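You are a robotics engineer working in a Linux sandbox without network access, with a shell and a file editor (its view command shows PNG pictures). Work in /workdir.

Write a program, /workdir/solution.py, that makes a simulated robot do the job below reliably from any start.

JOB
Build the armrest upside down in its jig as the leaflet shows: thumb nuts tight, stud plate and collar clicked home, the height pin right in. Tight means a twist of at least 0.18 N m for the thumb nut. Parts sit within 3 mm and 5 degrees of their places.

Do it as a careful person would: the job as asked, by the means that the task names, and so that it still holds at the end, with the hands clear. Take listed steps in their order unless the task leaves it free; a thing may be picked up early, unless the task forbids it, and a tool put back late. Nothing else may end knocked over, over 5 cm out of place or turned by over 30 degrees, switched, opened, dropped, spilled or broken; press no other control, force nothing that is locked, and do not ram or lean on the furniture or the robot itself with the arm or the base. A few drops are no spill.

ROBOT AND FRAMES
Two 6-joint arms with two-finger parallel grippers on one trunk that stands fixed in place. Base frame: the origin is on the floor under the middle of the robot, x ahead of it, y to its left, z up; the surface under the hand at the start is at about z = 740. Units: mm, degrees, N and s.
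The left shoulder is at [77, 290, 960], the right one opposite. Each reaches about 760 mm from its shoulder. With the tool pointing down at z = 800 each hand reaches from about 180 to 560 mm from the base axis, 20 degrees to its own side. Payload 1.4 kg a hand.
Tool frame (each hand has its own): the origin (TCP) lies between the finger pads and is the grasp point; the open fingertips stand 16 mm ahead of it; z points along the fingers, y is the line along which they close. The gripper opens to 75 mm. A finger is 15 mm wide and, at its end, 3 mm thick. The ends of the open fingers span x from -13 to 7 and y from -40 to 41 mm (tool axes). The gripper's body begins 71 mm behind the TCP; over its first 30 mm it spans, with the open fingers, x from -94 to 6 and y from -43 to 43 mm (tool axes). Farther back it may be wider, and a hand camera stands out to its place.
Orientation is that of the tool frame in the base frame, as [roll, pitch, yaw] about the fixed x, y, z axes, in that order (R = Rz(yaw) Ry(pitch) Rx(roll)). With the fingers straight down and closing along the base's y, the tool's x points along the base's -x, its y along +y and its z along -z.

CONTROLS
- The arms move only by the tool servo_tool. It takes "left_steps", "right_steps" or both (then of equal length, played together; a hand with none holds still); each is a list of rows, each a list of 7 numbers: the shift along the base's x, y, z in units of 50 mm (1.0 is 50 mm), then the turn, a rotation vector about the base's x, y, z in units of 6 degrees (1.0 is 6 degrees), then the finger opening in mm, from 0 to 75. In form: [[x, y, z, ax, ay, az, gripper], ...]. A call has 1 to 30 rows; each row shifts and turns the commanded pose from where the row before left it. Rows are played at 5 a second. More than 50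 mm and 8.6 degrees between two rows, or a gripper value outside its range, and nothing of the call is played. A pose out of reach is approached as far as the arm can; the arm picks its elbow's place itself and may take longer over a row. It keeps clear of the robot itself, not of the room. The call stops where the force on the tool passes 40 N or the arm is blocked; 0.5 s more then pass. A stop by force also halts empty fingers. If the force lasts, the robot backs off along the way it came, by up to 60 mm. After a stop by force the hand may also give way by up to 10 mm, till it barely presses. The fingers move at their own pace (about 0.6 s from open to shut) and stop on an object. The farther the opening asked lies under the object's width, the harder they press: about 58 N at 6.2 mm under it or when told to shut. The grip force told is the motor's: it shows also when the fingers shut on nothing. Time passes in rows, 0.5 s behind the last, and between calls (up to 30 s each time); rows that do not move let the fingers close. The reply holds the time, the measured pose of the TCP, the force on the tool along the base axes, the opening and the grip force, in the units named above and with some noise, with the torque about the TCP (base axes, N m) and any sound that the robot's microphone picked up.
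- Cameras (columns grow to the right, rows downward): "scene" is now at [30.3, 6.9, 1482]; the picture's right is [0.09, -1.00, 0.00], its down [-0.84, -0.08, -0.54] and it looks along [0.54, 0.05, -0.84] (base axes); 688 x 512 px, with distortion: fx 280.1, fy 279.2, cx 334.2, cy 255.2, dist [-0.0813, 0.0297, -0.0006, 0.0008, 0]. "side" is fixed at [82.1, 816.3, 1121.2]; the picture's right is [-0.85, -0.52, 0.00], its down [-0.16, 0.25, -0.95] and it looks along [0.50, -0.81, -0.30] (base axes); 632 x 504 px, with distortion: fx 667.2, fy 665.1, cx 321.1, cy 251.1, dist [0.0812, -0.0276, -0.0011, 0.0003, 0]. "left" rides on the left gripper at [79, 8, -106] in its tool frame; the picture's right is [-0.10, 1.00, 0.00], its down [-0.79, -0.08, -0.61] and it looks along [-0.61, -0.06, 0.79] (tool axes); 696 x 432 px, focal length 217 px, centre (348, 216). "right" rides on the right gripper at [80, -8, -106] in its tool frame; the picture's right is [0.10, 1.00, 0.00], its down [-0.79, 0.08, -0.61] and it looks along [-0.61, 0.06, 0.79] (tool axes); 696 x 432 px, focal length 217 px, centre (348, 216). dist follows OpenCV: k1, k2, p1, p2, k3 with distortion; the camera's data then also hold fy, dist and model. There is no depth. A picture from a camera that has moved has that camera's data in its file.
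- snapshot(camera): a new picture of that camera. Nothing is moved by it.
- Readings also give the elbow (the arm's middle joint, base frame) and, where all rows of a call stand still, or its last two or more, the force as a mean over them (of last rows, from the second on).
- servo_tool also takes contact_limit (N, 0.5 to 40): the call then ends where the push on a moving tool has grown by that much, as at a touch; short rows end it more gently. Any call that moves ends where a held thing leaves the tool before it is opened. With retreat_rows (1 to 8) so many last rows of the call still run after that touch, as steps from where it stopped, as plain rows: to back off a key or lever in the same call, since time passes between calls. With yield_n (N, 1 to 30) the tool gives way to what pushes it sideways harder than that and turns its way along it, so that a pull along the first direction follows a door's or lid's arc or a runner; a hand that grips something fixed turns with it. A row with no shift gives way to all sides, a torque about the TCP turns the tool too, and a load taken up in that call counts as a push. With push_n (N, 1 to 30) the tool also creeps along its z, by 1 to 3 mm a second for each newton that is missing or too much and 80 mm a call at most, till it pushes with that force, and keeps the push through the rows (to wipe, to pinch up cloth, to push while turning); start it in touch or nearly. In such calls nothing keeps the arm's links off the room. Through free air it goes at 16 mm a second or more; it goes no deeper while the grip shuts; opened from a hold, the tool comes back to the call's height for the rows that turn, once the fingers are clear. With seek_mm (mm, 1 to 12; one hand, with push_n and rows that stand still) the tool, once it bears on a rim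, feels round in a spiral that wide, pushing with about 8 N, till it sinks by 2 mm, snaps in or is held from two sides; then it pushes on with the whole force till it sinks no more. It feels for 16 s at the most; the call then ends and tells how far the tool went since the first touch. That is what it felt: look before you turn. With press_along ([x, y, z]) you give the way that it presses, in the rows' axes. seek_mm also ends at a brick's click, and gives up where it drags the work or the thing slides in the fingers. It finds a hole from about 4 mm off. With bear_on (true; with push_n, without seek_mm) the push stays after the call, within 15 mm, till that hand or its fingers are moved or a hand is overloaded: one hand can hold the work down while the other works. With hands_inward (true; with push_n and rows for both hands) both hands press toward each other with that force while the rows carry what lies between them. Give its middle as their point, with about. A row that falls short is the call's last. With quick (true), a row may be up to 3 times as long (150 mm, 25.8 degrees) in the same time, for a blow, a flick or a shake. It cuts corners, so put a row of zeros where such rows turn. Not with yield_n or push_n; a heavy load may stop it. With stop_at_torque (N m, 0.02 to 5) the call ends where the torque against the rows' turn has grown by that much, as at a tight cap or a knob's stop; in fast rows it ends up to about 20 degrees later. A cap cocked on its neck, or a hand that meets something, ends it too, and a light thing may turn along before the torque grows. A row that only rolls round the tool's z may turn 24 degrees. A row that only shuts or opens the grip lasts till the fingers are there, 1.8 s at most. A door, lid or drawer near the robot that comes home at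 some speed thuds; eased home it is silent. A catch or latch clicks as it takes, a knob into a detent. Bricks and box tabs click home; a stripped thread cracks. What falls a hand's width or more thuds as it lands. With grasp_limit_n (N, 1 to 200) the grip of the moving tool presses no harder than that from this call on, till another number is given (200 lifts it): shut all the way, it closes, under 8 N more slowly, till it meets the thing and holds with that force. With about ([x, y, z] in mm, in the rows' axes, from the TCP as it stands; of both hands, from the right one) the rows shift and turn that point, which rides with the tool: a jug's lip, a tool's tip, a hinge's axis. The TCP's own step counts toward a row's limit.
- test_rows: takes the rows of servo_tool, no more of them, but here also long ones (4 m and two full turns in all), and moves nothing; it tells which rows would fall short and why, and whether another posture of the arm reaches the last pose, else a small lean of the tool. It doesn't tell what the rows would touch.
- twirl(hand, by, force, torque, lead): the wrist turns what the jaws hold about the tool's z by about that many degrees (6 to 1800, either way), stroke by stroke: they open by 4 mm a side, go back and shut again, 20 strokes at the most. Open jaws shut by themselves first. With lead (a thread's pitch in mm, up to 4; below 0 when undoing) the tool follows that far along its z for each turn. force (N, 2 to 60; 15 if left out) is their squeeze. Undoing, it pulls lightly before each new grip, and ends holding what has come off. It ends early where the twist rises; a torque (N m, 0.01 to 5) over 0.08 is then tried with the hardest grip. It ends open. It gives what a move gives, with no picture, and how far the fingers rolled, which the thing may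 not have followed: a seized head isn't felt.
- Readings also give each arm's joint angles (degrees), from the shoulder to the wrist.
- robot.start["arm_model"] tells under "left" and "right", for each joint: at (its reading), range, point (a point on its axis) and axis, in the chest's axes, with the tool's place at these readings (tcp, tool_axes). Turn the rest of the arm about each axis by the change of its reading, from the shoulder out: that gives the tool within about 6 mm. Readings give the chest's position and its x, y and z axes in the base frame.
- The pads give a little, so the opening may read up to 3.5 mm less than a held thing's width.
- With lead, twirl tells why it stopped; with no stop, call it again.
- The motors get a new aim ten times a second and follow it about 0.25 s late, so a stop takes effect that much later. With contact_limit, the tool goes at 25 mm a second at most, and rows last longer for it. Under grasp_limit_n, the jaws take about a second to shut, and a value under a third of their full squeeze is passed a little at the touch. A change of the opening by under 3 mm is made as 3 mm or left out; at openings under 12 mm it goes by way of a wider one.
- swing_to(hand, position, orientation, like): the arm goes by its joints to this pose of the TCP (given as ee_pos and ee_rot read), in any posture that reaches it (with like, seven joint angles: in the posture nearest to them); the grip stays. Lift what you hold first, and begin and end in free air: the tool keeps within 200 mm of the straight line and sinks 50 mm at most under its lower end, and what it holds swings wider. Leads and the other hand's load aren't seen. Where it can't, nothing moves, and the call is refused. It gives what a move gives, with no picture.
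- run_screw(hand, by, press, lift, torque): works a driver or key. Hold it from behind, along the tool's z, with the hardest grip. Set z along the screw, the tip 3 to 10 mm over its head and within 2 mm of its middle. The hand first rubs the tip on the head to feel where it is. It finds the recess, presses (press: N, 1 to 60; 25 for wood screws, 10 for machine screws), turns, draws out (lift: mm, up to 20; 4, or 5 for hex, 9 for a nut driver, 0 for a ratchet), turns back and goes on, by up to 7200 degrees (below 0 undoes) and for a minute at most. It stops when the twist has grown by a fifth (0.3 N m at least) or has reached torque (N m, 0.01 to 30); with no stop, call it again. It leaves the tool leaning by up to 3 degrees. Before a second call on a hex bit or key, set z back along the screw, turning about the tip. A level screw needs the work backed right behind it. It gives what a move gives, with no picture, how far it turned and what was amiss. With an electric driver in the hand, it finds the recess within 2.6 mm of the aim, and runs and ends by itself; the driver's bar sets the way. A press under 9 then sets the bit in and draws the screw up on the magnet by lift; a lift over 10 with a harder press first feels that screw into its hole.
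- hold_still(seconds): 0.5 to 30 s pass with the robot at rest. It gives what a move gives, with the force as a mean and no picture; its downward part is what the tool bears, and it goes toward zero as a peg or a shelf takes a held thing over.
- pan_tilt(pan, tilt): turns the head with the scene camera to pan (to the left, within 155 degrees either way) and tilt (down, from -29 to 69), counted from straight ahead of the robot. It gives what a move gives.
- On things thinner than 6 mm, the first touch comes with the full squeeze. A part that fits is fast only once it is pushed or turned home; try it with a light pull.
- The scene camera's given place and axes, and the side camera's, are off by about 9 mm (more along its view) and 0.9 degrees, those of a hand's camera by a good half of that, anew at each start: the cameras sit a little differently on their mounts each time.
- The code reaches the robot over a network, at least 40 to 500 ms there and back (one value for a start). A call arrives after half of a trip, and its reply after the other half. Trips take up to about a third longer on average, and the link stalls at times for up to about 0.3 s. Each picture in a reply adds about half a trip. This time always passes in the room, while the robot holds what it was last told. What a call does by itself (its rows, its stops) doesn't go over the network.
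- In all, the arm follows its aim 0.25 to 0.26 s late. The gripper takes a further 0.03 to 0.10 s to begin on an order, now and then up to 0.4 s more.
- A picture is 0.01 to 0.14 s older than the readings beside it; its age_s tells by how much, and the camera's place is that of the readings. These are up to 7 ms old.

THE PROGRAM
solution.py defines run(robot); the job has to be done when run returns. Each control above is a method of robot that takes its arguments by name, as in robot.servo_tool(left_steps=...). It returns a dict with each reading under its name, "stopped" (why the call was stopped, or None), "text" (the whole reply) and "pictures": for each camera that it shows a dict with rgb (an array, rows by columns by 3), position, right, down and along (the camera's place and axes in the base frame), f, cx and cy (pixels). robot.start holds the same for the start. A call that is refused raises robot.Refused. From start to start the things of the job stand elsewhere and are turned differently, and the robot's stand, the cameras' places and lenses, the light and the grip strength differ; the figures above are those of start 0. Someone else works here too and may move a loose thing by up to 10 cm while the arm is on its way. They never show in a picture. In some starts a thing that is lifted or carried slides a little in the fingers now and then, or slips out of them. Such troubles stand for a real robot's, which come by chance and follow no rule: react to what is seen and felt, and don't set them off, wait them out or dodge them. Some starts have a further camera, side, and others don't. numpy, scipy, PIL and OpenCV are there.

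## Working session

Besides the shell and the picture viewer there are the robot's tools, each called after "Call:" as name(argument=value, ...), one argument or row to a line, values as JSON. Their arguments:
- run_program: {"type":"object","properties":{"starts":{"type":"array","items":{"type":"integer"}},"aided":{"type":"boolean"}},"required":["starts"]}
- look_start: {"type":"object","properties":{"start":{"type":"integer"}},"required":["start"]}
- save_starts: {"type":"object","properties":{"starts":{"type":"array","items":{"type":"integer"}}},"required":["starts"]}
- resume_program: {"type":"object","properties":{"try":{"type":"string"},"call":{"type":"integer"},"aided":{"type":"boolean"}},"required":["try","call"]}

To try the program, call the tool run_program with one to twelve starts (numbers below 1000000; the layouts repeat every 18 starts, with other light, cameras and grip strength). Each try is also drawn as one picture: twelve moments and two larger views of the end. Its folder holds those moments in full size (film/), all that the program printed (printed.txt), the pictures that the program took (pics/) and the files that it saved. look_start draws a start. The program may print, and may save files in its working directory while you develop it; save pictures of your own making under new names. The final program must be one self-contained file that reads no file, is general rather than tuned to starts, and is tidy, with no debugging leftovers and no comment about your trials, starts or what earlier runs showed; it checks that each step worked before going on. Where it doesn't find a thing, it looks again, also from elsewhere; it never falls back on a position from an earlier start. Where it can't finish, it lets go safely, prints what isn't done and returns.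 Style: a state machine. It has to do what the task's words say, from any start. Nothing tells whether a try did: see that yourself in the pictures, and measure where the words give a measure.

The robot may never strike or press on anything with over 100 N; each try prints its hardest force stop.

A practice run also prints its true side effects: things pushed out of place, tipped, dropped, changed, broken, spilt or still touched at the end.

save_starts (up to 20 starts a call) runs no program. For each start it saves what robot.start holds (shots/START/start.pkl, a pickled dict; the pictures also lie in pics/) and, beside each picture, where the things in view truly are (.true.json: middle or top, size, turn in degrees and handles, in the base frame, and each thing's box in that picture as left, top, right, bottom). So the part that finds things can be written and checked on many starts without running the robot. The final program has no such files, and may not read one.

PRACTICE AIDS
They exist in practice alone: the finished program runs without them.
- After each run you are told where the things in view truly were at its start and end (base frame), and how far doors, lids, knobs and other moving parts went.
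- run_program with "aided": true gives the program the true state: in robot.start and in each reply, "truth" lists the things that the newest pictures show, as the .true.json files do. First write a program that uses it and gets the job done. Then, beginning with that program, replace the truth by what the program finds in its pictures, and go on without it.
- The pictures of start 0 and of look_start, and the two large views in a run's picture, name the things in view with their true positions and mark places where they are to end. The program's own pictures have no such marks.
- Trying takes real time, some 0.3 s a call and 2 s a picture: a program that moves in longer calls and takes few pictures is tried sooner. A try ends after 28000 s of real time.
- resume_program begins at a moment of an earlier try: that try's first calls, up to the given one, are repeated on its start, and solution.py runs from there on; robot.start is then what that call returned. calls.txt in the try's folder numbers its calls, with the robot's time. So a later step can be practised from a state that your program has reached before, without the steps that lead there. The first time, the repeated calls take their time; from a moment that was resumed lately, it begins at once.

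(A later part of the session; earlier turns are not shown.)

```bash
cd /workdir && cat src/68_seats.py src/70_plan.py src/75_skills.py src/80_job.py
```

```text
# ---------------------------------------------------------------- where the parts belong

ACROSS = rot(Z, 90)


class Seat:
    """The place of one part in the armrest."""

    def __init__(self, kind, pose, mate, travel, shorts=(0,), out=Z):
        self.kind, self.nominal, self.mate = kind, pose, mate
        self.travel = travel  # mm from where the part first can touch to its place
        self.shorts = np.array(shorts, float)  # mm short of its place at which the fingers may let go
        self.way_out = np.asarray(out, float)
        self.part = None

    @property
    def drift(self):
        """How far the part that this one mates with lies off its drawn place."""
        if not self.mate or not self.mate.part:
            return np.eye(4)
        return self.mate.kind.twin(self.mate.part.pose, self.mate.nominal) @ inv(self.mate.nominal)

    @property
    def pose(self):
        return self.drift @ self.nominal

    @property
    def out(self):
        return self.drift[:3, :3] @ self.way_out

    def ahead(self):
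        """Poses from which the part is put in."""
        return along(self.out, self.travel + 12, self.pose) @ self.kind.symmetries

    def releases(self):
        """Poses at which the part may be let go, and what each costs."""
        poses = along(self.out, self.shorts, self.pose)[:, None] @ self.kind.symmetries
        return poses.reshape(-1, 4, 4), np.repeat((self.shorts - self.shorts[0]) / min(self.travel / 3, 15), len(self.kind.symmetries))


def armrest():
    """The seats in the order of the leaflet."""
    pad = Seat(PAD, frame(ACROSS, (0, 0, 12)), None, 16)
    plate = Seat(PLATE, frame(ACROSS, (0, 0, 32)), pad, 6, (0, 2))
    strip = Seat(STRIP, frame(ACROSS, (0, 0, 46)), plate, 34)
    column = Seat(COLUMN, frame(ACROSS, (0, 0, 54)), plate, 26)
    spacers = [Seat(SPACER, frame(ACROSS, (0, y, 60)), plate, 20, (0, 3, 6)) for y in (STUD, -STUD)]
    nuts = [Seat(NUT, frame(ACROSS, (0, y, 68)), plate, 12, (10,)) for y in (STUD, -STUD)]
    liners = [Seat(LINER, frame(rot(Z, 90 * sign), (0, 0.4 * sign, 119.4)), column, 30.6, (0, 4)) for sign in (1, -1)]
    collar = Seat(COLLAR, frame(ACROSS, (0, 0, 141.5)), column, 18)
    bracket = Seat(BRACKET, frame(ACROSS.T, (0, 0, 60)), column, 103.5, (0, 12, 24, 36, 48, 60))
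    pin = Seat(PIN, frame(rot(Y, -90), (19.3, 0, 96)), column, 34, (0, 6, 12), out=-X)
    return [pad, plate, strip, column] + spacers + nuts + liners + [collar, bracket, pin]
# ---------------------------------------------------------------- ways to take a part and to put it

PAD_POINTS = np.array([point for point in grid(np.arange(-21, 6, 2.0), 0, np.arange(-6, 14, 1.5))
                       if FINGERS[1].height(point[None] + 1.5 * Y)[0] < 0])


def skin(shape, tools, reaches):
    """How far to either side the shape extends in front of each point of the finger pads."""
    sides = np.full((2, len(tools), len(PAD_POINTS)), -np.inf)
    for first in range(0, len(tools), 500):
        some = slice(first, first + 500)
        origins, reach = carry(tools[some], PAD_POINTS).astype(np.float32), reaches[some, None]
        for solid in shape.solids:
            planes = solid.planes.astype(np.float32)
            slope = tools[some, None, :3, 1].astype(np.float32) @ planes[:, :3].T
            cut = -(origins @ planes[:, :3].T + planes[:, 3]) / np.where(np.abs(slope) < 1e-6, 1e-6, slope)
            enter = np.maximum(np.where(slope <= -1e-6, cut, -np.inf).max(2), -reach)
            leave = np.minimum(np.where(slope > -1e-6, cut, np.inf).min(2), reach)
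            sides[:, some] = np.where(enter < leave, np.maximum(sides[:, some], [leave, -enter]), sides[:, some])
    return sides


class Grasps:
    """Poses of the tool, in a part's own frame, in which the fingers pinch it well."""

    known = {}

    def __init__(self, poses, widths, costs, skews):
        self.poses, self.widths, self.costs, self.skews = map(np.asarray, (poses, widths, costs, skews))

    @staticmethod
    def trials(kind):
        """Tool poses square to the faces that can be pinched, and the widths there."""
        tools = [frame(np.concatenate([turn_onto(Y, sign * axis) @ rot(Y, np.arange(0, 360, 10)) for sign in (1, -1)]),
                       anchors[:, None]).reshape(-1, 4, 4) for axis, _, anchors in kind.pinches]
        return np.concatenate(tools), np.repeat([width for _, width, _ in kind.pinches], [len(some) for some in tools])

    @classmethod
    def square(cls, kind):
        if kind not in cls.known:
            tools, widths = cls.trials(kind)
            cls.known[kind] = cls.rated(kind, tools @ shift(z=5 - TIP), widths, 0 * widths)
        return cls.known[kind]

    @classmethod
    def askew(cls, part, arm):
        """Grasps that meet the faces at an angle, for a part that lies at the end of the arm's reach."""
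        tools, widths = cls.trials(part.kind)
        some = np.flatnonzero((part.pose @ tools)[:, 2, 2] < -0.2)
        some = some[arm.dice.integers(len(some), size=40000)]
        twists = arm.dice.uniform(-1, 1, (len(some), 6)) * [4, 0, 4, 28, 5, 28]
        tools, widths = tools[some] @ from_twist(twists) @ shift(z=5 - TIP), widths[some]
        skews, poses = np.hypot(twists[:, 3], twists[:, 5]), part.pose @ tools
        tips = poses[:, 2, :3] @ FINGER_ROOM.corners[:4].T + poses[:, 2, 3:] - np.abs(poses[:, 2, 1:2]) * (widths[:, None] / 2 + 4)
        some = np.flatnonzero((skews < 28) & (tips.min(1) > ground_under(part.middle)) & np.isfinite(strain(arm, poses, False)[0]))
        some = some[np.argsort(skews[some] * arm.dice.uniform(0.3, 1, len(some)))[:2500]]
        return cls.rated(part.kind, tools[some], widths[some], skews[some])

    @classmethod
    def rated(cls, kind, tools, widths, skews):
        """Centres the tools; their costs grow as the pads meet less of the part or its weight twists them more."""
        sides = skin(kind.shape, tools, widths / 2 + 6 + skews / 4)
        half = np.maximum(sides.max(2), 0)
        touch = sides > half[..., None] - 1.4
        count = np.maximum(touch.sum(2), 1)
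        middles = touch @ PAD_POINTS / count[..., None]
        lever = np.sum(touch * np.linalg.norm(PAD_POINTS - middles[:, :, None], axis=3), 2) / count
        depth = TIP - np.where(touch, PAD_POINTS[:, 2], TIP).min(2).max(0)
        tools = tools @ frame(place=np.outer(half[0] - half[1], Y) / 2)
        offset = np.linalg.norm(carry(inv(tools), [kind.balance])[:, 0] - middles.mean(0), axis=1)
        costs = (12 / count.min(0) + 4 / np.maximum(depth - 2.5, 0.1) + (skews / 13) ** 2
                 + 0.08 * kind.weight * offset / np.maximum(lever.mean(0), 0.1))
        good = (count.min(0) >= 4) & (costs < 12) & (np.linalg.norm(middles[0] - middles[1], axis=1) < 0.6 * widths)
        widths = np.where(skews > 0, 2 * np.ceil(half.sum(0) / 2), widths)
        good &= widths < 69
        for gap in np.unique(widths[good]):
            some = np.flatnonzero(good & (widths == gap))
            good[some] = Probe.of_hand("left", gap + 4).clearance(tools[some], [Body(kind.shape, [])], 3) > 1
        return cls(tools, widths, costs, skews).only(good)

    def only(self, some):
        return Grasps(self.poses[some], self.widths[some], self.costs[some], self.skews[some])

    def varied(self, costs, most):
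        """Numbers of the cheapest grasp from each of several directions."""
        order = np.argsort(costs)[:np.isfinite(costs).sum()]
        return order[thinned(self.poses[order, :3, 1:3].reshape(-1, 6), 0.22)[:most]] if len(order) else order


def strain(arm, tools, exact=True):
    """A cost for tool poses that grows near the limits of the arm; infinite beyond them."""
    joints, room = arm.reaches(tools) if exact else solve_joints(arm.side, arm.roughly(tools))
    room = room if exact else room - 2
    cost = 5 / np.maximum(room, 1) + (angle_between(tools[..., :3, 2], -Z) / 65) ** 2 + (joints[..., 4] / 75) ** 2
    return np.where((room > 3.5) & (joints[..., 2] < 155), cost, np.inf), joints


def cramped(room):
    return np.where(room > 0.8, 3 / np.maximum(room, 0.8) - 3 / 8, np.inf)


def holding(arm, poses, grasps, bodies):
    """The cost of holding a part at each of some poses by each of some grasps."""
    tools = poses[:, None] @ grasps.poses
    costs = np.full(tools.shape[:2], np.inf)
    pose, grasp = np.nonzero(tools[..., 2, 2] < 0.2)
    cost, joints = strain(arm, tools[pose, grasp])
    for width in np.unique(grasps.widths[grasp[np.isfinite(cost)]]):
        some = np.flatnonzero(np.isfinite(cost) & (grasps.widths[grasp] == width))
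        room = Probe.of_hand(arm.side, min(width + 7, 75)).clearance(tools[pose[some], grasp[some]], bodies, 8)
        costs[pose[some], grasp[some]] = cost[some] + cramped(np.minimum(room, arm.link_room(joints[some], 8, alone=True)))
    return costs


ASIDE = Body(Shape([box((-60, 60), (-135, 135), (0, 60)), box((20, 60), (-385, -315), (0, 60))], step=100), [])


class Places:
    """Free places on the bench where a part can be laid down in order to take it anew."""

    def __init__(self, world, part, keep_off=()):
        kind, self.part = part.kind, part
        spots = grid(np.arange(-250, 131, 15), np.arange(-420, 381, 15), 0)
        spots[:, 2] = [ground_under(spot) for spot in spots]
        reach = kind.shape.radius + 8
        around = spots[:, None] + np.c_[np.vstack([circle(reach, sides=16), circle(reach / 2, sides=8)]), np.zeros(24)]
        level = np.all((BENCH.height(around * [1, 1, 0] + 4 * Z, 1) < 0) == (spots[:, 2:] > 0), 1)
        room = np.min([body.shape.height(carry(inv(body.pose), spots + height * Z), reach + 70)
                       for body in [world.leaflet, world.rests, ASIDE] + [other.body for other in world.lying([part])] + list(keep_off)
                       for height in (4, 30)], 0) - reach
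        chosen = []
        for k in np.argsort(-room + 0.05 * np.abs(spots[:, 0] + 150)):
            if level[k] and room[k] > 8 and len(chosen) < 7 and all(np.linalg.norm(spots[k] - spot) > 90 for spot in chosen):
                chosen.append(spots[k])
        downs = np.vstack([kind.rests, kind.rests * np.array([-1, -1, 1])][:1 + (len(kind.symmetries) > 1)])
        self.rests = frame(np.array([turn_onto(down, -Z) for down in downs[thinned(downs, 0.01)]]))
        self.rests[:, :3, 3] = -(self.rests[:, :3, :3] @ kind.shape.centre)
        self.rests[:, 2, 3] = -lowest(kind.shape, self.rests[:, :3, :3])
        self.stands = frame(rot(Z, np.arange(0, 360, 20)), np.reshape(chosen, (-1, 1, 3))).reshape(-1, 4, 4)
        self.leaning = [self.leans(rest) for rest in self.rests]

    def leans(self, rest):
        """Poses on an edge from which the part tips back onto this rest, and their costs."""
        kind = self.part.kind
        poses, costs = [rest], [0.0]
        for axis in (X, -X, Y, -Y):
            angles = np.arange(0, 71, 5.0)
            leaned = frame(rot(axis, angles)) @ rest
            leaned[:, 2, 3] = -lowest(kind.shape, leaned[:, :3, :3])
            rise = carry(leaned, [kind.balance])[:, 0, 2] - carry(rest, [kind.balance])[0, 2]
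            for k in range(2, len(angles) - 3):
                if np.diff(rise[:k + 4]).min() > 0 and rise[k] < 13:
                    poses.append(leaned[k])
                    costs.append(0.5 + angles[k] / 20 + rise[k] / 6)
        return np.array(poses), np.array(costs)

    def costs(self, arm, grasps, lean):
        """For each rest, stand and grasp the cost of holding the part there, and its pose on each rest."""
        costs = np.full((len(self.rests), len(self.stands), len(grasps.poses)), np.inf)
        chosen = np.zeros((len(self.rests), len(grasps.poses), 4, 4))
        for k, (poses, extra) in enumerate(self.leaning):
            tools = poses[:None if lean else 1, None] @ grasps.poses
            rooms = np.zeros(tools.shape[:2])
            for width in np.unique(grasps.widths):
                some, outline = grasps.widths == width, hand_corners(arm.side, min(width + 7, 75))
                rooms[:, some] = (tools[:, some, 2, :3] @ outline.T).min(2) + tools[:, some, 2, 3]
            cost = cramped(np.minimum(rooms, 8)) + extra[:len(tools), None] + (angle_between(tools[..., :3, 2], -Z) / 50) ** 2
            best, cost = cost.argmin(0), cost.min(0)
            chosen[k], some = poses[best], np.flatnonzero(np.isfinite(cost))
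            costs[k][:, some] = cost[some] + strain(arm, self.stands[:, None] @ tools[best[some], some], exact=False)[0]
        return costs, chosen


Pick = namedtuple("Pick", "plan cost arm grasp tool")


class Plan:
    """The cheapest way to bring one part to its seat, or only out of the way, by as many grasps as it takes."""

    EXTRA_LEG = 4.0

    def __init__(self, world, arms, part, seat=None, keep_off=()):
        self.world, self.arms, self.part, self.seat, self.keep_off = world, arms, part, seat, keep_off
        self.places = self.values = None

    def seating(self, arm, grasps):
        """For each way of letting go at the seat and each grasp the cost, and the part's poses for these ways."""
        if not self.seat:
            return np.full((1, len(grasps.poses)), np.inf), None
        poses, extra = self.seat.releases()
        costs = holding(arm, poses, grasps, self.world.obstacles([self.part])) + extra[:, None]
        pose, grasp = np.nonzero(np.isfinite(costs))
        ahead = np.tile(self.seat.ahead(), (len(self.seat.shorts), 1, 1))
        costs[pose, grasp] += strain(arm, ahead[pose] @ grasps.poses[grasp])[0] / 2
        return costs, poses

    def weigh_places(self):
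        """Works out what it would still cost to finish from each place."""
        self.places = Places(self.world, self.part, self.keep_off)
        self.values = np.zeros((len(self.places.rests), len(self.places.stands)))
        if not self.seat or not self.values.size:
            return
        every, tables = Grasps.square(self.part.kind), []
        for arm in self.arms:
            seating = self.seating(arm, every)[0].min(0)
            some = np.union1d(every.varied(seating + every.costs, 70), every.varied(every.costs, 110)[::1 + len(every.poses) // 900])
            grasps = every.only(some)
            tables.append((self.places.costs(arm, grasps, False)[0] + grasps.costs, self.places.costs(arm, grasps, True)[0], seating[some]))
        self.values += np.inf
        for _ in range(2):
            self.values = np.min([(lift + np.minimum(seating, self.EXTRA_LEG + 2 + (drop + self.values[..., None]).min((0, 1)))).min(2)
                                  for lift, drop, seating in tables], 0)

    def laying(self, arm, grasps):
        """For each grasp the cost of going on by way of the table."""
        if self.places is None:
            self.weigh_places()
        costs, poses = self.places.costs(arm, grasps, True)
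        return self.EXTRA_LEG + costs + self.values[..., None], poses

    def picks(self):
        """Ways to take the part where it lies, the best first."""
        kind, found = self.part.kind, []
        for askew in (False, True):
            if askew and min([np.inf] + [pick.cost for pick in found]) < (6 if kind in (PAD, PLATE, STRIP) else 30):
                break
            twins, offers = self.part.pose @ kind.symmetries[:None if kind.round and not askew else 1], []
            for arm in self.arms:
                every = Grasps.askew(self.part, arm) if askew else Grasps.square(kind)
                lifting = holding(arm, twins, every, self.world.obstacles([self.part])) + every.costs
                twin, grasp = np.nonzero(np.isfinite(lifting))
                lifting[twin, grasp] += strain(arm, along(Z, 25, twins[twin] @ every.poses[grasp]))[0] / 2
                some = np.flatnonzero(np.isfinite(lifting.min(0)))
                grasps, lifting = every.only(some), lifting[:, some]
                offers.append((arm, grasps, lifting, self.seating(arm, grasps)[0].min(0)))
            direct = min((lifting.min(0) + onward).min(initial=np.inf) for _, _, lifting, onward in offers)
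            for arm, grasps, lifting, onward in offers:
                some = grasps.varied(lifting.min(0), 100)
                if len(some) and direct > lifting.min() + self.EXTRA_LEG + 4:
                    onward[some] = np.minimum(onward[some], self.laying(arm, grasps.only(some))[0].min((0, 1), initial=np.inf))
                total = lifting + onward
                for k in grasps.varied(total.min(0), 12):
                    twin = total[:, k].argmin()
                    found.append(Pick(self, total[twin, k], arm, grasps.only([k]), twins[twin] @ grasps.poses[k]))
        return sorted(found, key=lambda pick: pick.cost)
# ---------------------------------------------------------------- what a hand does with a part

class Missing(Trouble):
    """The part is not where it was thought to be."""


def shows_there(view, part):
    """Whether a picture bears out the part's pose: True, False, or None if too little of it would show."""
    shown, share = support([view], part.body)
    log('support', part.kind.name, round(shown), round(share, 2))
    return None if shown < 40 else bool(share > 0.33)


def way_back(arm, tool, opening, reach=45.0):
    """The direction in which the open hand best leaves a pose, and how far it can go."""
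    hand, best = Probe.of_hand(arm.side, opening), []
    distances = np.arange(5, reach + 1, 5)
    for way in unit(np.array([Z - tool[:3, 2], -tool[:3, 2], Z, Z - tool[:3, 2] + tool[:3, 0] * 0.7])):
        poses = along(way, distances, tool)
        joints, room = arm.reaches(poses)
        free = np.minimum(hand.clearance(poses, arm.world.obstacles(), 6), arm.link_room(joints, 6))
        count = np.argmin(np.r_[(room > 1.5) & (free > -0.5), False])
        best.append((min(count, 6) + free[:max(count, 1)].mean() / 2 + count / 20, way, 5.0 * count))
    return max(best, key=lambda offer: offer[0])[1:]


def widest(arm, tool, width, but):
    """The opening that leaves most room both to the part and to what stands around it."""
    openings = np.minimum(width + np.array([6, 8, 11, 14, 18]), 75)
    rooms = [min(Probe.of_hand(arm.side, opening).clearance(tool[None], arm.world.obstacles(but), 10)[0], (opening - width) / 2)
             + 0.01 * opening for opening in openings]
    return openings[np.argmax(rooms)]


def steer(arm, goal, loose, within, tries=3):
    """Looks and corrects until the tool is at a goal that depends on what is seen."""
    for attempt in range(tries):
        arm.arrive(goal(), within, 2)
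        view = arm.look(loose)
        if arm.held:
            follow_hold(arm)
        for part in loose[:1] if view else ():
            if shows_there(view, part) is False:
                raise Missing(f"the {part.kind.name} is not where it was")
        distance, angle = apart(arm.pose, goal())
        log('steer', to_twist(inv(goal()) @ arm.pose))
        if view and max(distance, 1.5 * angle) < within:
            break


def take(arm, part, grasp, tool):
    """Grips a part that lies free, lifts it and measures how it sits in the fingers."""
    width, kind, planned = grasp.widths[0], part.kind, part.pose
    opening = widest(arm, tool, width, [part])
    way, distance = way_back(arm, tool, opening)
    log('take', kind.name, arm.side, 'open', opening, 'way', way, distance, 'grasp', to_twist(grasp.poses[0]), 'skew', grasp.skews[0])
    arm.grip(opening)
    arm.travel(arm.aim(along(way, distance, tool))[1])

    def goal(height):
        return lambda: along(way, height, kind.twin(part.pose, planned) @ inv(planned) @ tool)

    part.node.cov = part.node.cov + upright_spread(planned, 2, 0.05, 0.05, 2)
    steer(arm, goal(distance), [part], 6.0, 1)
    if distance > 25:
        steer(arm, goal(18), [part], 2.0, 2)
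    steer(arm, goal(4), [part], 1.5, 2)
    arm.arrive(goal(0)(), 0.8, 2)
    log('at', to_twist(inv(goal(0)()) @ arm.pose))
    arm.grip(0)
    if not -6 < arm.gap - width < 3 and not (grasp.skews[0] and -14 < arm.gap - width < 3):
        raise Trouble(f"the fingers closed to {arm.gap:.0f} mm on the {kind.name}")
    level = grasp.skews[0] < 4
    part.node.pose = arm.pose @ squared(kind, inv(arm.pose) @ part.pose)
    part.node.cov = part.node.cov + upright_spread(part.pose, 1.0, 0.05 if level else 1.0, 0.05 if level else 3.0, 1.0)
    view = arm.look([part])
    hold = inv(view.chain[0].pose if view else arm.pose) @ part.pose
    arm.held, arm.hold = part, Node(hold)
    arm.shown, share = arm.hold_seen(hold, 1.0, 2.0)
    log('hold bias', to_twist(inv(hold) @ arm.shown), share)
    arm.line(along(Z, 35, arm.pose), pace=8)
    arm.look()
    follow_hold(arm)


def squared(kind, hold):
    """How a part comes to sit between the fingers when they shut on it."""
    closing = hold[1, :3]
    axis = unit(closing * [1, 1, 0]) if kind.round else np.rint(0.7 * closing / np.abs(closing).max())
    hold = turned_about(8 * Z, turn_onto(hold[:3, :3] @ unit(axis), Y)) @ hold
    half = skin(kind.shape, inv(hold)[None], 40).max((1, 2))
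    return shift(y=(half[1] - half[0]) / 2) @ hold if np.isfinite(half).all() else hold


def follow_hold(arm):
    """Compares the held part with how it last showed, and takes over any change."""
    shown, share = arm.hold_seen(arm.shown, 1.0, 2.0)
    kind = arm.held.kind
    other, other_share = arm.hold_seen(arm.shown, 5.0, 8.0)
    log('follow', to_twist(inv(arm.shown) @ shown), round(share, 2), to_twist(inv(arm.shown) @ other), round(other_share, 2))
    if other_share > share + 0.06:
        shown = other
    marks = kind.shape.cloud
    moved = [arm.lens.pixels(carry(inv(arm.mount.pose) @ pose, marks)) for pose in (arm.shown, shown)]
    seen = arm.lens.inside(moved[0])
    change = np.sqrt(np.mean((moved[1] - moved[0])[seen] ** 2) * 2)
    if change > 0.9:
        log('SLIP', change)
        arm.hold = Node(shown @ inv(arm.shown) @ arm.hold.pose)
        arm.shown = shown


def let_go(arm, cov):
    """Opens the fingers and draws the hand back."""
    part, tool = arm.held, arm.pose
    part.put(tool @ arm.hold.pose, cov(tool @ arm.hold.pose))
    arm.held = arm.hold = None
    opening = widest(arm, tool, arm.gap + 2, [part])
    arm.grip(opening)
    way, distance = way_back(arm, tool, opening)
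    arm.line(along(way, max(distance, 10), tool), pace=10)


def present(arm, seat, release):
    """Brings the held part just in front of its seat, in line with it."""
    part, mates = arm.held, [seat.mate.part] if seat.mate else []
    short = (release[:3, 3] - seat.pose[:3, 3]) @ seat.out
    turn = inv(seat.pose) @ along(seat.out, -short, release)

    def goal(height):
        return lambda: along(seat.out, height, seat.pose @ turn) @ inv(arm.hold.pose)

    arm.travel(arm.aim(goal(seat.travel + 12)())[1])
    steer(arm, goal(seat.travel + 12), mates, 5.0, 1)
    steer(arm, goal(seat.travel + 4), mates, 0.9, 5)
    return goal, short
# ---------------------------------------------------------------- the job

SEARCH_ORDER = [COLUMN, PAD, PLATE, STRIP, NUT, PIN, LINER, COLLAR, BRACKET, SPACER]


class Job:
    """The state machine: each state is a method that returns the next one."""

    def __init__(self, robot):
        self.robot = robot
        self.arms = [Arm(robot, side) for side in SIDES]
        self.arms[0].other, self.arms[1].other = self.arms[::-1]
        self.dice = np.random.default_rng(2)
        self.seats = armrest()
        self.world = self.seat = self.part = self.arm = None

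    def locate(self):
        for arm in self.arms:
            arm.swing([arm.HOME[arm.side]])
        self.world = find_bench(self.robot.snapshot(camera="scene")["pictures"]["scene"])
        for arm in self.arms:
            arm.world = self.world
            arm.find_mount()
        return self.survey

    def survey(self):
        spots = open_ground(self.world)
        finder = Finder(survey(self.arms, spots), spots, self.dice)
        for part in sorted(self.world.parts, key=lambda part: SEARCH_ORDER.index(part.kind)):
            finder.find(part)
        self.world.unknown = []
        return self.choose

    def choose(self):
        return None
```

```bash
cd /workdir && cat src/62_detect.py dev/devrun.py dev/lib.py solution.py; cat tmp/l.sh tmp/v.py tmp/t11.py
```

```text
# ---------------------------------------------------------------- finding parts in pictures

class Aspects:
    """A few edge samples of a shape for each direction from which it may be seen."""

    WAYS = unit(np.c_[np.sqrt(1 - np.linspace(-0.995, 0.995, 140)[:, None] ** 2)
                      * rot(Z, np.arange(140) * 137.508)[:, :2, 0], np.linspace(-0.995, 0.995, 140)])
    known = {}

    def __init__(self, shape, count=48):
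        picks, self.lengths = [], np.zeros(len(self.WAYS))
        for k, way in enumerate(self.WAYS):
            eye = shape.centre + max(260, 3 * shape.radius) * way
            index = shape.facing(eye)
            index = index[~shape.hides(shape.points[index], eye)]
            outer = (shape.side_a[index] @ way) * (shape.side_b[index] @ way) < 0
            drawn = np.cumsum(shape.length[index] * np.linalg.norm(np.cross(shape.tangent[index], way), axis=1) * (1 + outer) / 2)
            picks.append(index[np.searchsorted(drawn, (np.arange(count) + 0.5) / count * drawn[-1])])
            self.lengths[k] = drawn[-1]
        self.points = np.swapaxes(shape.points[picks], 1, 2).astype(np.float32)
        self.tangents = np.swapaxes(shape.tangent[picks], 1, 2).astype(np.float32)

    @classmethod
    def of(cls, shape):
        if shape not in cls.known:
            cls.known[shape] = cls(shape)
        return cls.known[shape]


def silhouette(view, bodies):
    """The pixels that some bodies cover."""
    mask, back = np.zeros(view.size[::-1], np.uint8), inv(view.pose)
    for body in bodies:
        for solid in body.shape.solids:
            seen = carry(back @ body.pose, solid.points)
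            if seen[:, 2].min() < 15 < seen[:, 2].max():
                front, behind = seen[seen[:, 2] > 15], seen[seen[:, 2] <= 15, None]
                cuts = behind + (front - behind) * (15 - behind[..., 2:]) / (front - behind)[..., 2:]
                seen = np.vstack([front, cuts.reshape(-1, 3)])
            if seen[:, 2].max() > 15:
                cv2.fillConvexPoly(mask, cv2.convexHull(np.rint(view.pixels(seen)).astype(np.int32)), 1)
    return mask


def materials_in(view):
    """For each material the pixels that may show it, judged against the colour of the boards."""
    colour = log_colour(view.smooth)
    wood = silhouette(view, [body for body in view.bodies if body.shape is BENCH]) > silhouette(
        view, [body for body in view.bodies if body.shape not in (BENCH, RESTS, STAND)])
    usual = np.median(colour[wood], 0) if wood.sum() > 1500 else np.median(colour[:150], (0, 1)) + [0.05, -0.15, -0.3]
    red, green, blue = np.moveaxis(colour - usual, 2, 0)
    light, warmth, tint = (red + green + blue) / 3, red - blue, green - (red + blue) / 2
    neutral = (warmth > -0.6) & (np.abs(tint) < 0.2)
    return {"blue": warmth < -0.6, "red": (warmth > 0.3) & (tint < -0.22), "yellow": (warmth > 0.45) & (tint > 0.14),
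            "black": neutral & (light < -0.5) & (warmth < 0.05), "white": neutral & (warmth < -0.08) & (light > -0.5),
            "grey": neutral & (warmth < -0.18), "metal": neutral & (warmth < -0.06)}


class Evidence:
    """Maps of one picture that tell quickly how well a part would fit at many poses."""

    BINS, WIDTHS = 8, (3.0, 1.3)

    def __init__(self, view):
        self.view, self.back = view, inv(view.pose)
        grey = view.smooth.mean(2, keepdims=True)
        mixed = np.concatenate([grey, 0.8 * (view.smooth - grey)], 2)
        du, dv = (cv2.Sobel(mixed, -1, *order, scale=1 / 8) for order in ((1, 0), (0, 1)))
        uu, vv, uv = (cv2.GaussianBlur(np.sum(a * b, 2), (0, 0), 0.6) for a, b in ((du, du), (dv, dv), (du, dv)))
        slope, angle = np.hypot(uu - vv, 2 * uv) ** 0.5, np.arctan2(2 * uv, uu - vv) / 2
        pixels = np.dstack(np.meshgrid(*map(np.arange, view.size))).astype(np.float32)
        step = np.dstack([np.cos(angle), np.sin(angle)])
        ridge = slope >= np.maximum(*(cv2.remap(slope, pixels + k * step, None, cv2.INTER_LINEAR) for k in (1, -1)))
        ratio = (slope / (1 + 0.02 * cv2.erode(grey, np.ones((3, 3))))) ** 2
        strength = ridge * ratio / (ratio + 3)
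        for body in view.bodies:
            if body.shape is BENCH:
                for u, v in np.rint(view.project(BENCH.points[view.outline(body, 1.0)[0]])).astype(int):
                    strength[v - 1:v + 2, u - 1:u + 2] *= 0.5
        self.edges = np.zeros((len(self.WIDTHS), self.BINS) + slope.shape, np.int8)
        for k in range(self.BINS):
            along = (strength * np.maximum(np.cos(2 * (angle - np.pi * k / self.BINS)), 0) ** 2).astype(np.float32)
            for level, width in enumerate(self.WIDTHS):
                near = np.minimum(cv2.GaussianBlur(along, (0, 0), width) * width * 2.5, 1)
                self.edges[level, k] = 100 * (near - 0.7 * cv2.blur(near, (25, 25)) - 0.1)
        self.busy = np.minimum(cv2.GaussianBlur((strength ** 2).astype(np.float32), (0, 0), 1.8) * 4.5, 1)
        self.busy = np.rint(100 * (self.busy - 0.4 * cv2.blur(self.busy, (25, 25)))).astype(np.int8)
        self.materials = materials_in(view)
        self.beside = {name: cv2.dilate(shown.astype(np.uint8), np.ones((5, 5))) > 0 for name, shown in self.materials.items()}
        self.open = np.zeros(slope.shape, bool)
        self.open[2:-2, 2:-2] = True
        self.cover([body for body in view.bodies if body.shape not in (BENCH, RESTS, STAND)])

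    def cover(self, bodies):
        """Leaves out what these bodies explain."""
        self.open &= cv2.dilate(silhouette(self.view, bodies), np.ones((5, 5))) == 0
        self.edges *= self.open

    def index(self, seen):
        """Flat pixel numbers of points (n, 3, m) in the camera's axes."""
        view, depth = self.view, np.maximum(seen[:, 2], 1)
        u, v = (np.clip(seen[:, k] / depth * np.float32(view.focal[k]) + np.float32(view.middle[k] + 0.5), 0, view.size[k] - 1)
                .astype(np.int32) for k in (0, 1))
        return v * np.int32(view.size[0]) + u

    def score(self, shape, poses, level, material=None):
        """Pixels of outline that lie on edges, less those that do not."""
        aspects, score = Aspects.of(shape), np.zeros(len(poses))
        middles = carry(self.back, poses[:, :3, :3] @ shape.centre + poses[:, :3, 3])
        scale = self.view.focal[0] / np.linalg.norm(middles, axis=1)
        some = np.flatnonzero((middles[:, 2] > 30) & (scale * shape.radius ** 0.25 > 0.9)
                              & self.view.inside(self.view.pixels(middles), -shape.radius / 2))
        local = (self.back @ poses[some]).astype(np.float32)
        turn = local[:, :3, :3]
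        way = np.argmax(-np.einsum("nk,nkj->nj", middles[some], turn) @ aspects.WAYS.T, 1)
        seen = turn @ aspects.points[way] + local[:, :3, 3:]
        along = turn @ aspects.tangents[way]
        du, dv = (along[:, k] * seen[:, 2] - along[:, 2] * seen[:, k] for k in (0, 1))
        bins = np.rint(np.arctan2(du, -dv) * np.float32(self.BINS / np.pi)).astype(np.int32) % self.BINS
        pixels = self.index(seen)
        votes = self.edges[level].take(bins * self.open.size + pixels)
        if material:
            votes = np.where(self.beside[material].take(pixels), votes, np.minimum(votes, votes // 4))
        score[some] = votes.mean(1) / 100 * aspects.lengths[way] * np.minimum(scale[some], 1.3)
        return score


def evolve(poses, rate, shape, dice, rounds=((6, 0), (4, 0), (3, 0), (2, 0), (1.5, 1), (1, 1)), keep=120, young=10):
    """Improves the best of many poses by random changes; returns unlike ones, the best first."""
    marks = shape.centre + 0.6 * shape.radius * np.eye(3)
    for mm, level in rounds:
        score = rate(poses, level)
        order = np.argsort(-score)[:40 * keep]
        order = order[thinned(carry(poses[order], marks).reshape(-1, 9), 3 * mm + 0.3 * shape.radius)[:keep]]
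        best = poses[order]
        count = (young * 3 / (1 + 6 * np.arange(len(best)) / keep)).astype(int)
        middles = np.repeat(best @ shift(*shape.centre), count, 0)
        twists = dice.standard_normal((len(middles), 6)) * mm * dice.uniform(0.3, 1, (len(middles), 1))
        twists[:, 3:] *= 70 / shape.radius
        twists[::2, 2:5] = 0
        places = frame(place=middles[:, :3, 3])
        poses = np.concatenate([best, places @ from_twist(twists) @ inv(places) @ middles @ shift(*-shape.centre)])
    score = rate(poses, rounds[-1][1])
    order = np.argsort(-score)
    return poses[order], score[order]


def lying_turns(kind, dice):
    """Sets of turns in which a part may lie: on each of its rests, level or leaning, facing every way."""
    step = min(230 / kind.shape.radius, 15)
    for down in kind.rests:
        upright = abs(down[2]) > 0.99
        yaws = np.arange(0, 360 / (len(kind.symmetries) if upright else 1), step)
        level = rot(Z, yaws) @ turn_onto(down, -Z)
        yield level
        for lean in (4, 8, 12, 16, 22) if kind is BRACKET else (400 / kind.shape.radius,):
            yaws = dice.uniform(0, 360, max(len(level), 24))
            leans = from_twist(dice.normal(size=(len(yaws), 6)) * [0, 0, 0, lean, lean, 0])[:, :3, :3]
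            yield leans @ rot(Z, yaws) @ level[0]


class Finder:
    """Finds parts in a set of pictures of some stretch of the bench."""

    CELL, LAYERS = 4.0, 20

    def __init__(self, views, spots, dice):
        self.views, self.dice = views, dice
        self.maps = [Evidence(view) for view in views]
        self.low = spots.min(0)[:2] - 110
        xs, ys = (np.arange(a, b + 110, self.CELL) for a, b in zip(self.low, spots.max(0)))
        self.cells = (len(xs), len(ys), self.LAYERS)
        voxels = grid(xs, ys, np.arange(self.LAYERS) * self.CELL).astype(np.float32)
        self.ground = np.zeros(self.cells[:2], np.uint8)
        self.ground[tuple(np.rint((spots[:, :2] - self.low) / self.CELL).astype(int).T)] = 1
        self.ground = cv2.dilate(self.ground, np.ones((9, 9))) > 0
        self.sights = []
        for evidence in self.maps:
            seen = voxels @ evidence.back[:3, :3].T.astype(np.float32) + evidence.back[:3, 3].astype(np.float32)
            near = np.flatnonzero((seen[:, 2] > 30) & (np.einsum("nk,nk->n", seen, seen) < 430 ** 2))
            pixels = evidence.index(seen[near].T[None])[0]
            shown = evidence.open.ravel()[pixels]
            self.sights.append((near[shown].astype(np.int32), pixels[shown]))

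    def edges_in_space(self, material):
        """For each cell of space, how well the pictures agree on an edge of this material."""
        total, count = np.zeros((2, np.prod(self.cells)), np.float32)
        for evidence, (cells, pixels) in zip(self.maps, self.sights):
            total[cells] += (evidence.busy * evidence.beside[material] * evidence.open).take(pixels)
            count[cells] += evidence.open.take(pixels)
        volume = (total / (count + 1)).reshape(self.cells)
        volume[..., -1] = 0
        return volume

    def guesses(self, kind):
        """Poses on the table or a board at which many of the part's edges meet edges in space."""
        shape, volume = kind.shape, self.edges_in_space(kind.material)
        most = cv2.blur(volume.max(2), (max(3, int(shape.radius / 5)),) * 2) * self.ground
        cells = np.c_[np.unravel_index(np.argsort(-most.ravel())[:min(8000, self.ground.sum())], most.shape)]
        volume = np.pad(volume, ((32, 32), (32, 32), (0, 0)))
        strides = np.array(volume.strides) // volume.itemsize
        numbers, aspects, poses = (cells + 32) @ strides[:2], Aspects.of(shape), []
        for turns in lying_turns(kind, self.dice):
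            each = min(4 + 1500 // len(turns), len(cells) - 1)
            for turn, bottom in zip(turns, lowest(shape, turns)):
                points = aspects.points[np.argmax(aspects.WAYS @ turn[2]), :, ::2].T @ turn.T
                for height in (0, BOARD) + (2 * BOARD,) * (kind in (STRIP, PIN)):
                    origin = np.r_[-(turn @ shape.centre)[:2], height - bottom]
                    steps = np.rint((points + origin) / self.CELL).astype(int)
                    steps[:, 2] = np.clip(steps[:, 2], 0, self.LAYERS - 1)
                    best = np.argpartition(-volume.take(numbers + (steps @ strides)[:, None]).sum(0), each)[:each]
                    poses.append(frame(turn, np.c_[self.low + self.CELL * cells[best], np.zeros(each)] + origin))
        return np.concatenate(poses)

    def likeness(self, part):
        """The share of the part's pixels that have its colour."""
        right = total = 0
        for evidence in self.maps:
            covered = (silhouette(evidence.view, [part.body]) > 0) & evidence.open
            right, total = right + np.sum(evidence.materials[part.kind.material] & covered), total + covered.sum()
        return right / max(total, 1)

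    def judge(self, part, pose, cov):
        """Fits the part from a pose; gives the merit of the result, and the result."""
        part.put(pose, cov)
        views = [copy.copy(view) for view in self.views]
        for view in views:
            view.bodies = view.bodies + [part.body]
        fit = Fit(views, [part.node]).settle()
        shown, share = support(views, part.body)
        merit = (share - 0.3) * np.sqrt(shown) if share > 0.42 and self.likeness(part) > 0.35 else 0
        return merit, part.pose, fit.cov + spread(0.3, 0.3)

    def find(self, part, hints=()):
        """Looks for one part and tells whether it was found."""
        kind, shape = part.kind, part.kind.shape

        def rate(poses, level):
            return sum(evidence.score(shape, poses, level, kind.material) for evidence in self.maps)

        poses, scores = evolve(np.concatenate([self.guesses(kind), np.reshape(hints, (-1, 4, 4))]), rate, shape, self.dice)
        poses, results = kind.face_up(poses[scores > 0.5 * scores[0]]), [(0, None, None)]
        while len(poses) and len(results) < 6:
            results.append(self.judge(part, poses[0], spread(2, 3)))
            level = kind.levelled(part.pose)
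            if kind.differences(level, part.pose) < 9:
                merit, *rest = self.judge(part, level, upright_spread(level, 2, 0.3, 0.3, 3))
                results.append((1.08 * merit, *rest))
            poses = poses[kind.differences(poses, poses[0]) > 10]
        part.merit, pose, cov = max(results, key=lambda result: result[0])
        if part.merit < 4:
            part.body = None
            return False
        part.put(pose, cov)
        for evidence in self.maps:
            evidence.view.bodies.append(part.body)
            evidence.cover([part.body])
        return True
"""Development wrapper: runs the sources with logging hooks."""
import glob,sys,pickle,time,io,traceback,os
for _f in sorted(glob.glob('/workdir/src/*.py')):
    exec(compile(open(_f).read(),_f,'exec'))
np.set_printoptions(precision=2,suppress=True,linewidth=200)
_G=globals()
def _named():
    d={}
    for k,v in list(_G.items()):
        if isinstance(v,Kind): d['K:'+k]=v; d['S:'+k]=v.shape
        elif isinstance(v,Shape): d['G:'+k]=v
    for s in (1,-1): d[f'F:{s}']=FINGERS[s]
    for s in SIDES: d['B:'+s]=BODY_ROOM[s]
    return d
class _P(pickle.Pickler):
    def __init__(s,f): super().__init__(f); s.ids={id(v):k for k,v in _named().items()}
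    def persistent_id(s,o):
        if isinstance(o,Tap): return 'robot'
        return s.ids.get(id(o))
class _U(pickle.Unpickler):
    robot=None
    def find_class(s,m,n):
        if n in _G and m in ('devrun','lib','__main__','builtins') and isinstance(_G[n],type): return _G[n]
        return super().find_class(m,n)
    def persistent_load(s,k): return s.robot if k=='robot' else _named()[k]
def dump(o,path):
    with open(path,'wb') as f: _P(f).dump(o)
def undump(path,robot=None):
    with open(path,'rb') as f:
        u=_U(f); u.robot=robot; return u.load()
View.__getstate__=lambda s:{k:v for k,v in s.__dict__.items() if k in('chain','bodies','focal','middle','rgb','size','quality','n')}
def _setstate(s,d):
    s.__dict__.update(d); s.smooth=cv2.GaussianBlur(s.rgb.astype(np.float32),(0,0),0.6)
View.__setstate__=_setstate
LOG=None; T0=time.time(); TAP=None
def log(*a):
    if LOG: print(f'[{TAP.n:4d} {TAP.t:6.0f} {time.process_time():5.0f}]',*a,file=LOG,flush=True)
class Tap:
    def __init__(s,robot):
        s.raw=open('raw.txt','w'); s.r=robot; s.n=0; s.t=robot.start['time']; s.start=robot.start; s.Refused=robot.Refused; s.pics=0
    def __getattr__(s,k):
        f=getattr(s.r,k)
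        def g(**kw):
            r=f(**kw); s.n+=1; print('#',s.n,k,{a:(np.round(b,3).tolist() if isinstance(b,list) else b) for a,b in kw.items()},'\n'+r['text'],file=s.raw,flush=True); s.t=r.get('time',s.t); s.last=r
            if k=='snapshot': s.pics+=1
            else:
                h='left' if 'left_steps' in kw else 'right' if 'right_steps' in kw else kw.get('hand')
                if h:
                    rows=np.array(kw.get(h+'_steps',[[0]*7]))
                    ex={a:b for a,b in kw.items() if not a.endswith('_steps')}
                    txt=[l for l in r["text"].split("\n") if l and not any(l.startswith(p) for p in("time:","left_","right_","chest","head","left joints","right joints"))]
                    log('   ',k[:5],h[0],len(rows),rows[:,:6].sum(0)*[50,50,50,6,6,6],'g',rows[-1,6],ex or '','->',np.array(r[h+'_ee_pos']),'F',np.array(r[h+'_contact_force']),'T',np.array(r[h+'_torque']),'gap',r[h+'_finger_gap'],r[h+'_grip_force'],' | '.join(txt))
            return r
        return g
_look=Arm.look
def _logged_look(s,*a,**k):
    before=s.pose; v=_look(s,*a,**k)
    if v is None:
        log('LOOK',s.side,'FAILED'); return v
    v.n=TAP.n; tool=v.chain[0]
    log('look',s.side,'q%.2f'%v.quality,'miss',to_twist(inv(before)@tool.pose),'sd',np.sqrt(np.diag(tool.cov)))
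    os.makedirs('views',exist_ok=True); dump(v,f'views/{TAP.n:04d}.pkl')
    return v
def true_of(name):
    return [(t['centre'],t['yaw'],t['tilt']) for t in TAP.last.get('truth',[]) if t['name']==name]
def begin(robot):
    global LOG,TAP
    LOG=open('log.txt','w'); TAP=Tap(robot); Arm.look=_logged_look
    return TAP
def checkpoint(job,state):
    os.makedirs('cp',exist_ok=True); name=state.__name__ if state else 'end'
    log('== STATE',name, job.seat.kind.name if getattr(job,'seat',None) else '')
    dump((job,name),f'cp/{TAP.n:04d}_{name}.pkl')
def restore(robot,path):
    """continue from a checkpoint; call numbering goes on"""
    job,name=undump(glob.glob(path)[0],robot); robot.n=int(os.path.basename(glob.glob(path)[0])[:4])
    return job,(getattr(job,name) if name!='end' else None)
import sys
sys.path.insert(0,'/workdir/dev')
from devrun import *
from ds import load,sheet
def overlay(view,box=None,s=2,gamma=.8,bodies=None,raw=False):
    if box is None: box=(0,0,*view.size)
    box=[int(b) for b in box]
    pad=200; im=cv2.copyMakeBorder(view.rgb,pad,pad,pad,pad,cv2.BORDER_CONSTANT)
    im=im[max(box[1]+pad,0):box[3]+pad,max(box[0]+pad,0):box[2]+pad]
    if im.size==0: return np.zeros((8,8,3),np.uint8)
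    im=(255*(im/255.)**gamma).astype(np.uint8)
    im=cv2.resize(im,None,fx=s,fy=s,interpolation=cv2.INTER_CUBIC)
    if raw: return im
    for b in (view.bodies if bodies is None else bodies):
        m=Match(view,b,3,spacing=max(1.5,5/s))
        if not len(m.index): continue
        miss,vote=m.nearest(np.zeros(len(m.index)),.8)
        for p,v in zip(m.pixels,vote):
            c=(0,255,0) if v>.4 else (255,0,255)
            q=((p-box[:2]+.5)*s-.5)
            cv2.circle(im,(int(round(q[0])),int(round(q[1]))),1 if s>=3 else 0,c,-1)
    return im
def around(view,p,r):
    c=view.project([p])[0]; return (c[0]-r,c[1]-r,c[0]+r,c[1]+r)
import sys; sys.path.insert(0,'/workdir/dev')
from devrun import *
def run(robot):
    robot=begin(robot)
    job,state=restore(robot,'/workdir/runs/011_start14/cp/0056_choose.pkl')
    w=job.world
    for p in w.parts:
        if p.kind is not BRACKET and p.kind not in (STRIP,PIN): p.put(p.kind.levelled(p.pose),upright_spread(p.pose,1,.1,.1,1))
    for seat in job.seats[:4]:
        job.seat=seat
        part=[p for p in w.parts if p.kind is seat.kind and not p.seated][0]
        plan=Plan(w,job.arms,part,seat); c,arm,grasp,tool=plan.picks()[0]
        arm.other.go_home()
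        take(arm,part,grasp,tool)
        g=copy.copy(grasp); g.poses=inv(arm.hold.pose)[None]
        costs,poses=plan.seating(arm,g); log('seating',costs.ravel()[:6], 'planned', plan.seating(arm,grasp)[0].ravel()[:6])
        if not np.isfinite(costs.min()): costs,poses=plan.seating(arm,grasp)
        goal,short=present(arm,seat,poses[costs.argmin()])
        def where(t,T): log(t,to_twist(inv(goal(0)()@arm.hold.pose)@T@arm.hold.pose),true_of(seat.kind.name))
        def see(): arm.look(pressed=True); follow_hold(arm); where('seen',arm.view.chain[0].pose)
        arm.line(goal(short-3)(),pace=4,contact_limit=6); where('down',arm.pose); see()
        if seat.kind is PLATE:
            arm.play([[0]*6]*12,push_n=25,press_along=[0,0,-1]); where('pushed',arm.pose); see()
        let_go(arm,lambda pose:spread(1,1))
        v=arm.look([part]); shows_there(v,part)
        log('SEATED',seat.kind.name,to_twist(inv(seat.pose)@seat.kind.twin(part.pose,seat.pose)),true_of(seat.kind.name))
        part.seated=True; seat.part=part
        checkpoint(job,job.choose)
#!/bin/bash
# l.sh RUN [from] [to]: compact log
awk -v a=${2:-0} -v b=${3:-99999} '{n=substr($0,2,4)+0} n>=a&&n<=b' /workdir/runs/$1*/log.txt | sed -E 's/ +/ /g; s/\[ /[/g; s/ \]/]/g; s/stops so far[^|]*//; s/\. / /g; s/\.\]/]/g; s/; the commanded pose now.*//; s/ sd \[.*//' | cut -c1-${W:-200}
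import sys,glob; sys.path.insert(0,'dev')
from lib import *
# usage: v.py run n[,n..] [scale] [x0,y0,x1,y1] [raw]
run=glob.glob(f'runs/{sys.argv[1]}*')[0]; s=float(sys.argv[3]) if len(sys.argv)>3 else 1
box=eval(sys.argv[4]) if len(sys.argv)>4 and sys.argv[4]!='-' else None
ims=[]; cv2.imwrite("tmp/a.png",np.zeros((8,8,3),np.uint8))
for n in sys.argv[2].split(','):
    v=undump(f'{run}/views/{int(n):04d}.pkl')
    for raw in ([True,False] if 'both' in sys.argv else ['raw' in sys.argv]):
        im=overlay(v,box,s,raw=raw).copy(); cv2.putText(im,n,(4,14),0,.5,(255,255,0),1); ims.append(im)
cols=max(1,min(len(ims),1500//ims[0].shape[1]))
while len(ims)%cols: ims.append(0*ims[0])
cv2.imwrite('tmp/a.png',np.vstack([np.hstack(ims[i:i+cols]) for i in range(0,len(ims),cols)])[...,::-1])
import sys,time; sys.path.insert(0,'dev')
from lib import *
for s in map(int,sys.argv[1:]):
    d=undump(f'tmp/found{s}.pkl'); w=d['world']; out=[]; t=time.time()
    for p,seat in zip(w.parts,armrest()):
        pl=Plan(w,d['arms'],p,seat); f=pl.picks()
        if not f: out.append(p.kind.name.split()[-1]+' NONE')
        else:
            _,c,a,g,T=f[0]; direct=np.isfinite(pl.seating(a,g)[0].min())
            out.append('%s %s%.0f%s%s'%(p.kind.name.split()[-1],a.side[0],c,'' if direct else ' RG',' sk%.0f'%g.skews[0] if g.skews[0] else '')+(' w%.0f'%g.widths[0] if p.kind in (PAD,BRACKET) else ''))
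        p.put(seat.nominal,spread(1,1)); p.seated=True
    print(s,'; '.join(out),'%.0fs'%(time.time()-t),flush=True)
```

```bash
cd /workdir && ls; ls start0/pics runs | head -60; cat tmp/lay.py; ls shots/14/pics; cat shots/14/pics/*scene*.true.json | head -c 3500
```

```text
dev
old
pics
runs
shots
solution.py
src
start0
tmp
runs:
002_start17
004_start0
005_start0
006_start0
006_start15
006_start2
007_start0
007_start2
007_start4
008_start0
008_start17
009_start1
009_start2
009_start3
009_start4
009_start5
009_start6
009_start7
009_start8
010_start10
010_start11
010_start12
010_start13
010_start14
010_start15
010_start16
010_start9
011_start14
012_start14
013_start14
014_start14
015_start14
016_start14

start0/pics:
000_left.json
000_left.png
000_right.json
000_right.png
000_scene.json
000_scene.png
000_side.json
000_side.png
import json,glob,numpy as np,sys
sys.path.insert(0,'dev')
from lib import *
for s in range(18):
    T={}
    for f in sorted(glob.glob(f'shots/{s}/pics/*.true.json')):
        for t in json.load(open(f))['things']:
            T[(t['name'],tuple(t['centre']))]=t
    g=[t for t in T.values() if t['name']=='glide strip']
    print('--',s,len(T))
    print('  '+'; '.join(f"{t['name'].split()[-1]} {int(t['centre'][0])},{int(t['centre'][1])},{int(t['centre'][2])} y{int(t['yaw'])} t{t['tilt']}" for t in sorted(T.values(),key=lambda t:t['name'])))
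000_left.json
000_left.png
000_left.true.json
000_right.json
000_right.png
000_right.true.json
000_scene.json
000_scene.png
000_scene.true.json
000_side.json
000_side.png
000_side.true.json
{"time_s": 0.0, "things": [{"name": "arm pad", "centre": [349.0, -16.0, 753.0], "size": [220.0, 58.0, 26.0], "yaw": -88.0, "tilt": 0, "foot_top_z": [740.0, 766.0], "box": [292, 279, 380, 310]}, {"name": "glide strip", "centre": [608.0, 275.0, 760.0], "size": [170.0, 36.0, 8.0], "yaw": -91.0, "tilt": 0, "foot_top_z": [756.0, 764.0]}, {"name": "arm column", "centre": [511.0, 267.0, 796.0], "size": [170.0, 36.0, 96.0], "yaw": 98.0, "tilt": 0, "foot_top_z": [748.0, 844.0], "box": [204, 228, 264, 256]}, {"name": "spacer", "centre": [627.0, -344.0, 752.0], "size": [22.0, 22.0, 8.0], "yaw": -172.0, "tilt": 0, "foot_top_z": [748.0, 756.0]}, {"name": "slide liner", "centre": [523.0, -201.0, 768.0], "size": [28.0, 30.0, 40.0], "yaw": -41.0, "tilt": 0, "foot_top_z": [748.0, 788.0], "box": [392, 224, 407, 242]}, {"name": "spacer", "centre": [474.0, -228.0, 752.0], "size": [22.0, 22.0, 8.0], "yaw": 82.0, "tilt": 0, "foot_top_z": [748.0, 756.0], "box": [406, 247, 414, 255]}, {"name": "slide liner", "centre": [595.0, -216.0, 768.0], "size": [28.0, 30.0, 40.0], "yaw": -91.0, "tilt": 0, "foot_top_z": [748.0, 788.0], "box": [394, 205, 407, 221]}, {"name": "seat bracket", "centre": [561.0, -368.0, 753.0], "size": [38.0, 91.0, 135.0], "yaw": -1.0, "tilt": 53, "foot_top_z": [676.0, 830.0]}, {"name": "height pin", "centre": [593.0, -275.0, 770.0], "size": [24.0, 24.0, 48.0], "yaw": -90.0, "tilt": 90, "foot_top_z": [756.0, 783.0]}, {"name": "stud plate", "centre": [429.0, 279.0, 772.0], "size": [178.0, 38.0, 48.0], "yaw": -89.0, "tilt": 0, "foot_top_z": [748.0, 796.0], "box": [191, 261, 259, 279]}, {"name":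 "thumb nut", "centre": [425.0, -241.0, 760.0], "size": [26.0, 25.0, 24.0], "yaw": -142.0, "tilt": 0, "foot_top_z": [748.0, 772.0], "box": [414, 258, 424, 269]}, {"name": "thumb nut", "centre": [413.0, -375.0, 760.0], "size": [26.0, 25.0, 24.0], "yaw": -90.0, "tilt": 0, "foot_top_z": [748.0, 772.0], "box": [463, 260, 475, 271]}, {"name": "column collar", "centre": [471.0, -309.0, 759.0], "size": [64.0, 38.0, 22.0], "yaw": -93.0, "tilt": 0, "foot_top_z": [748.0, 770.0], "box": [427, 241, 453, 258]}]}
```

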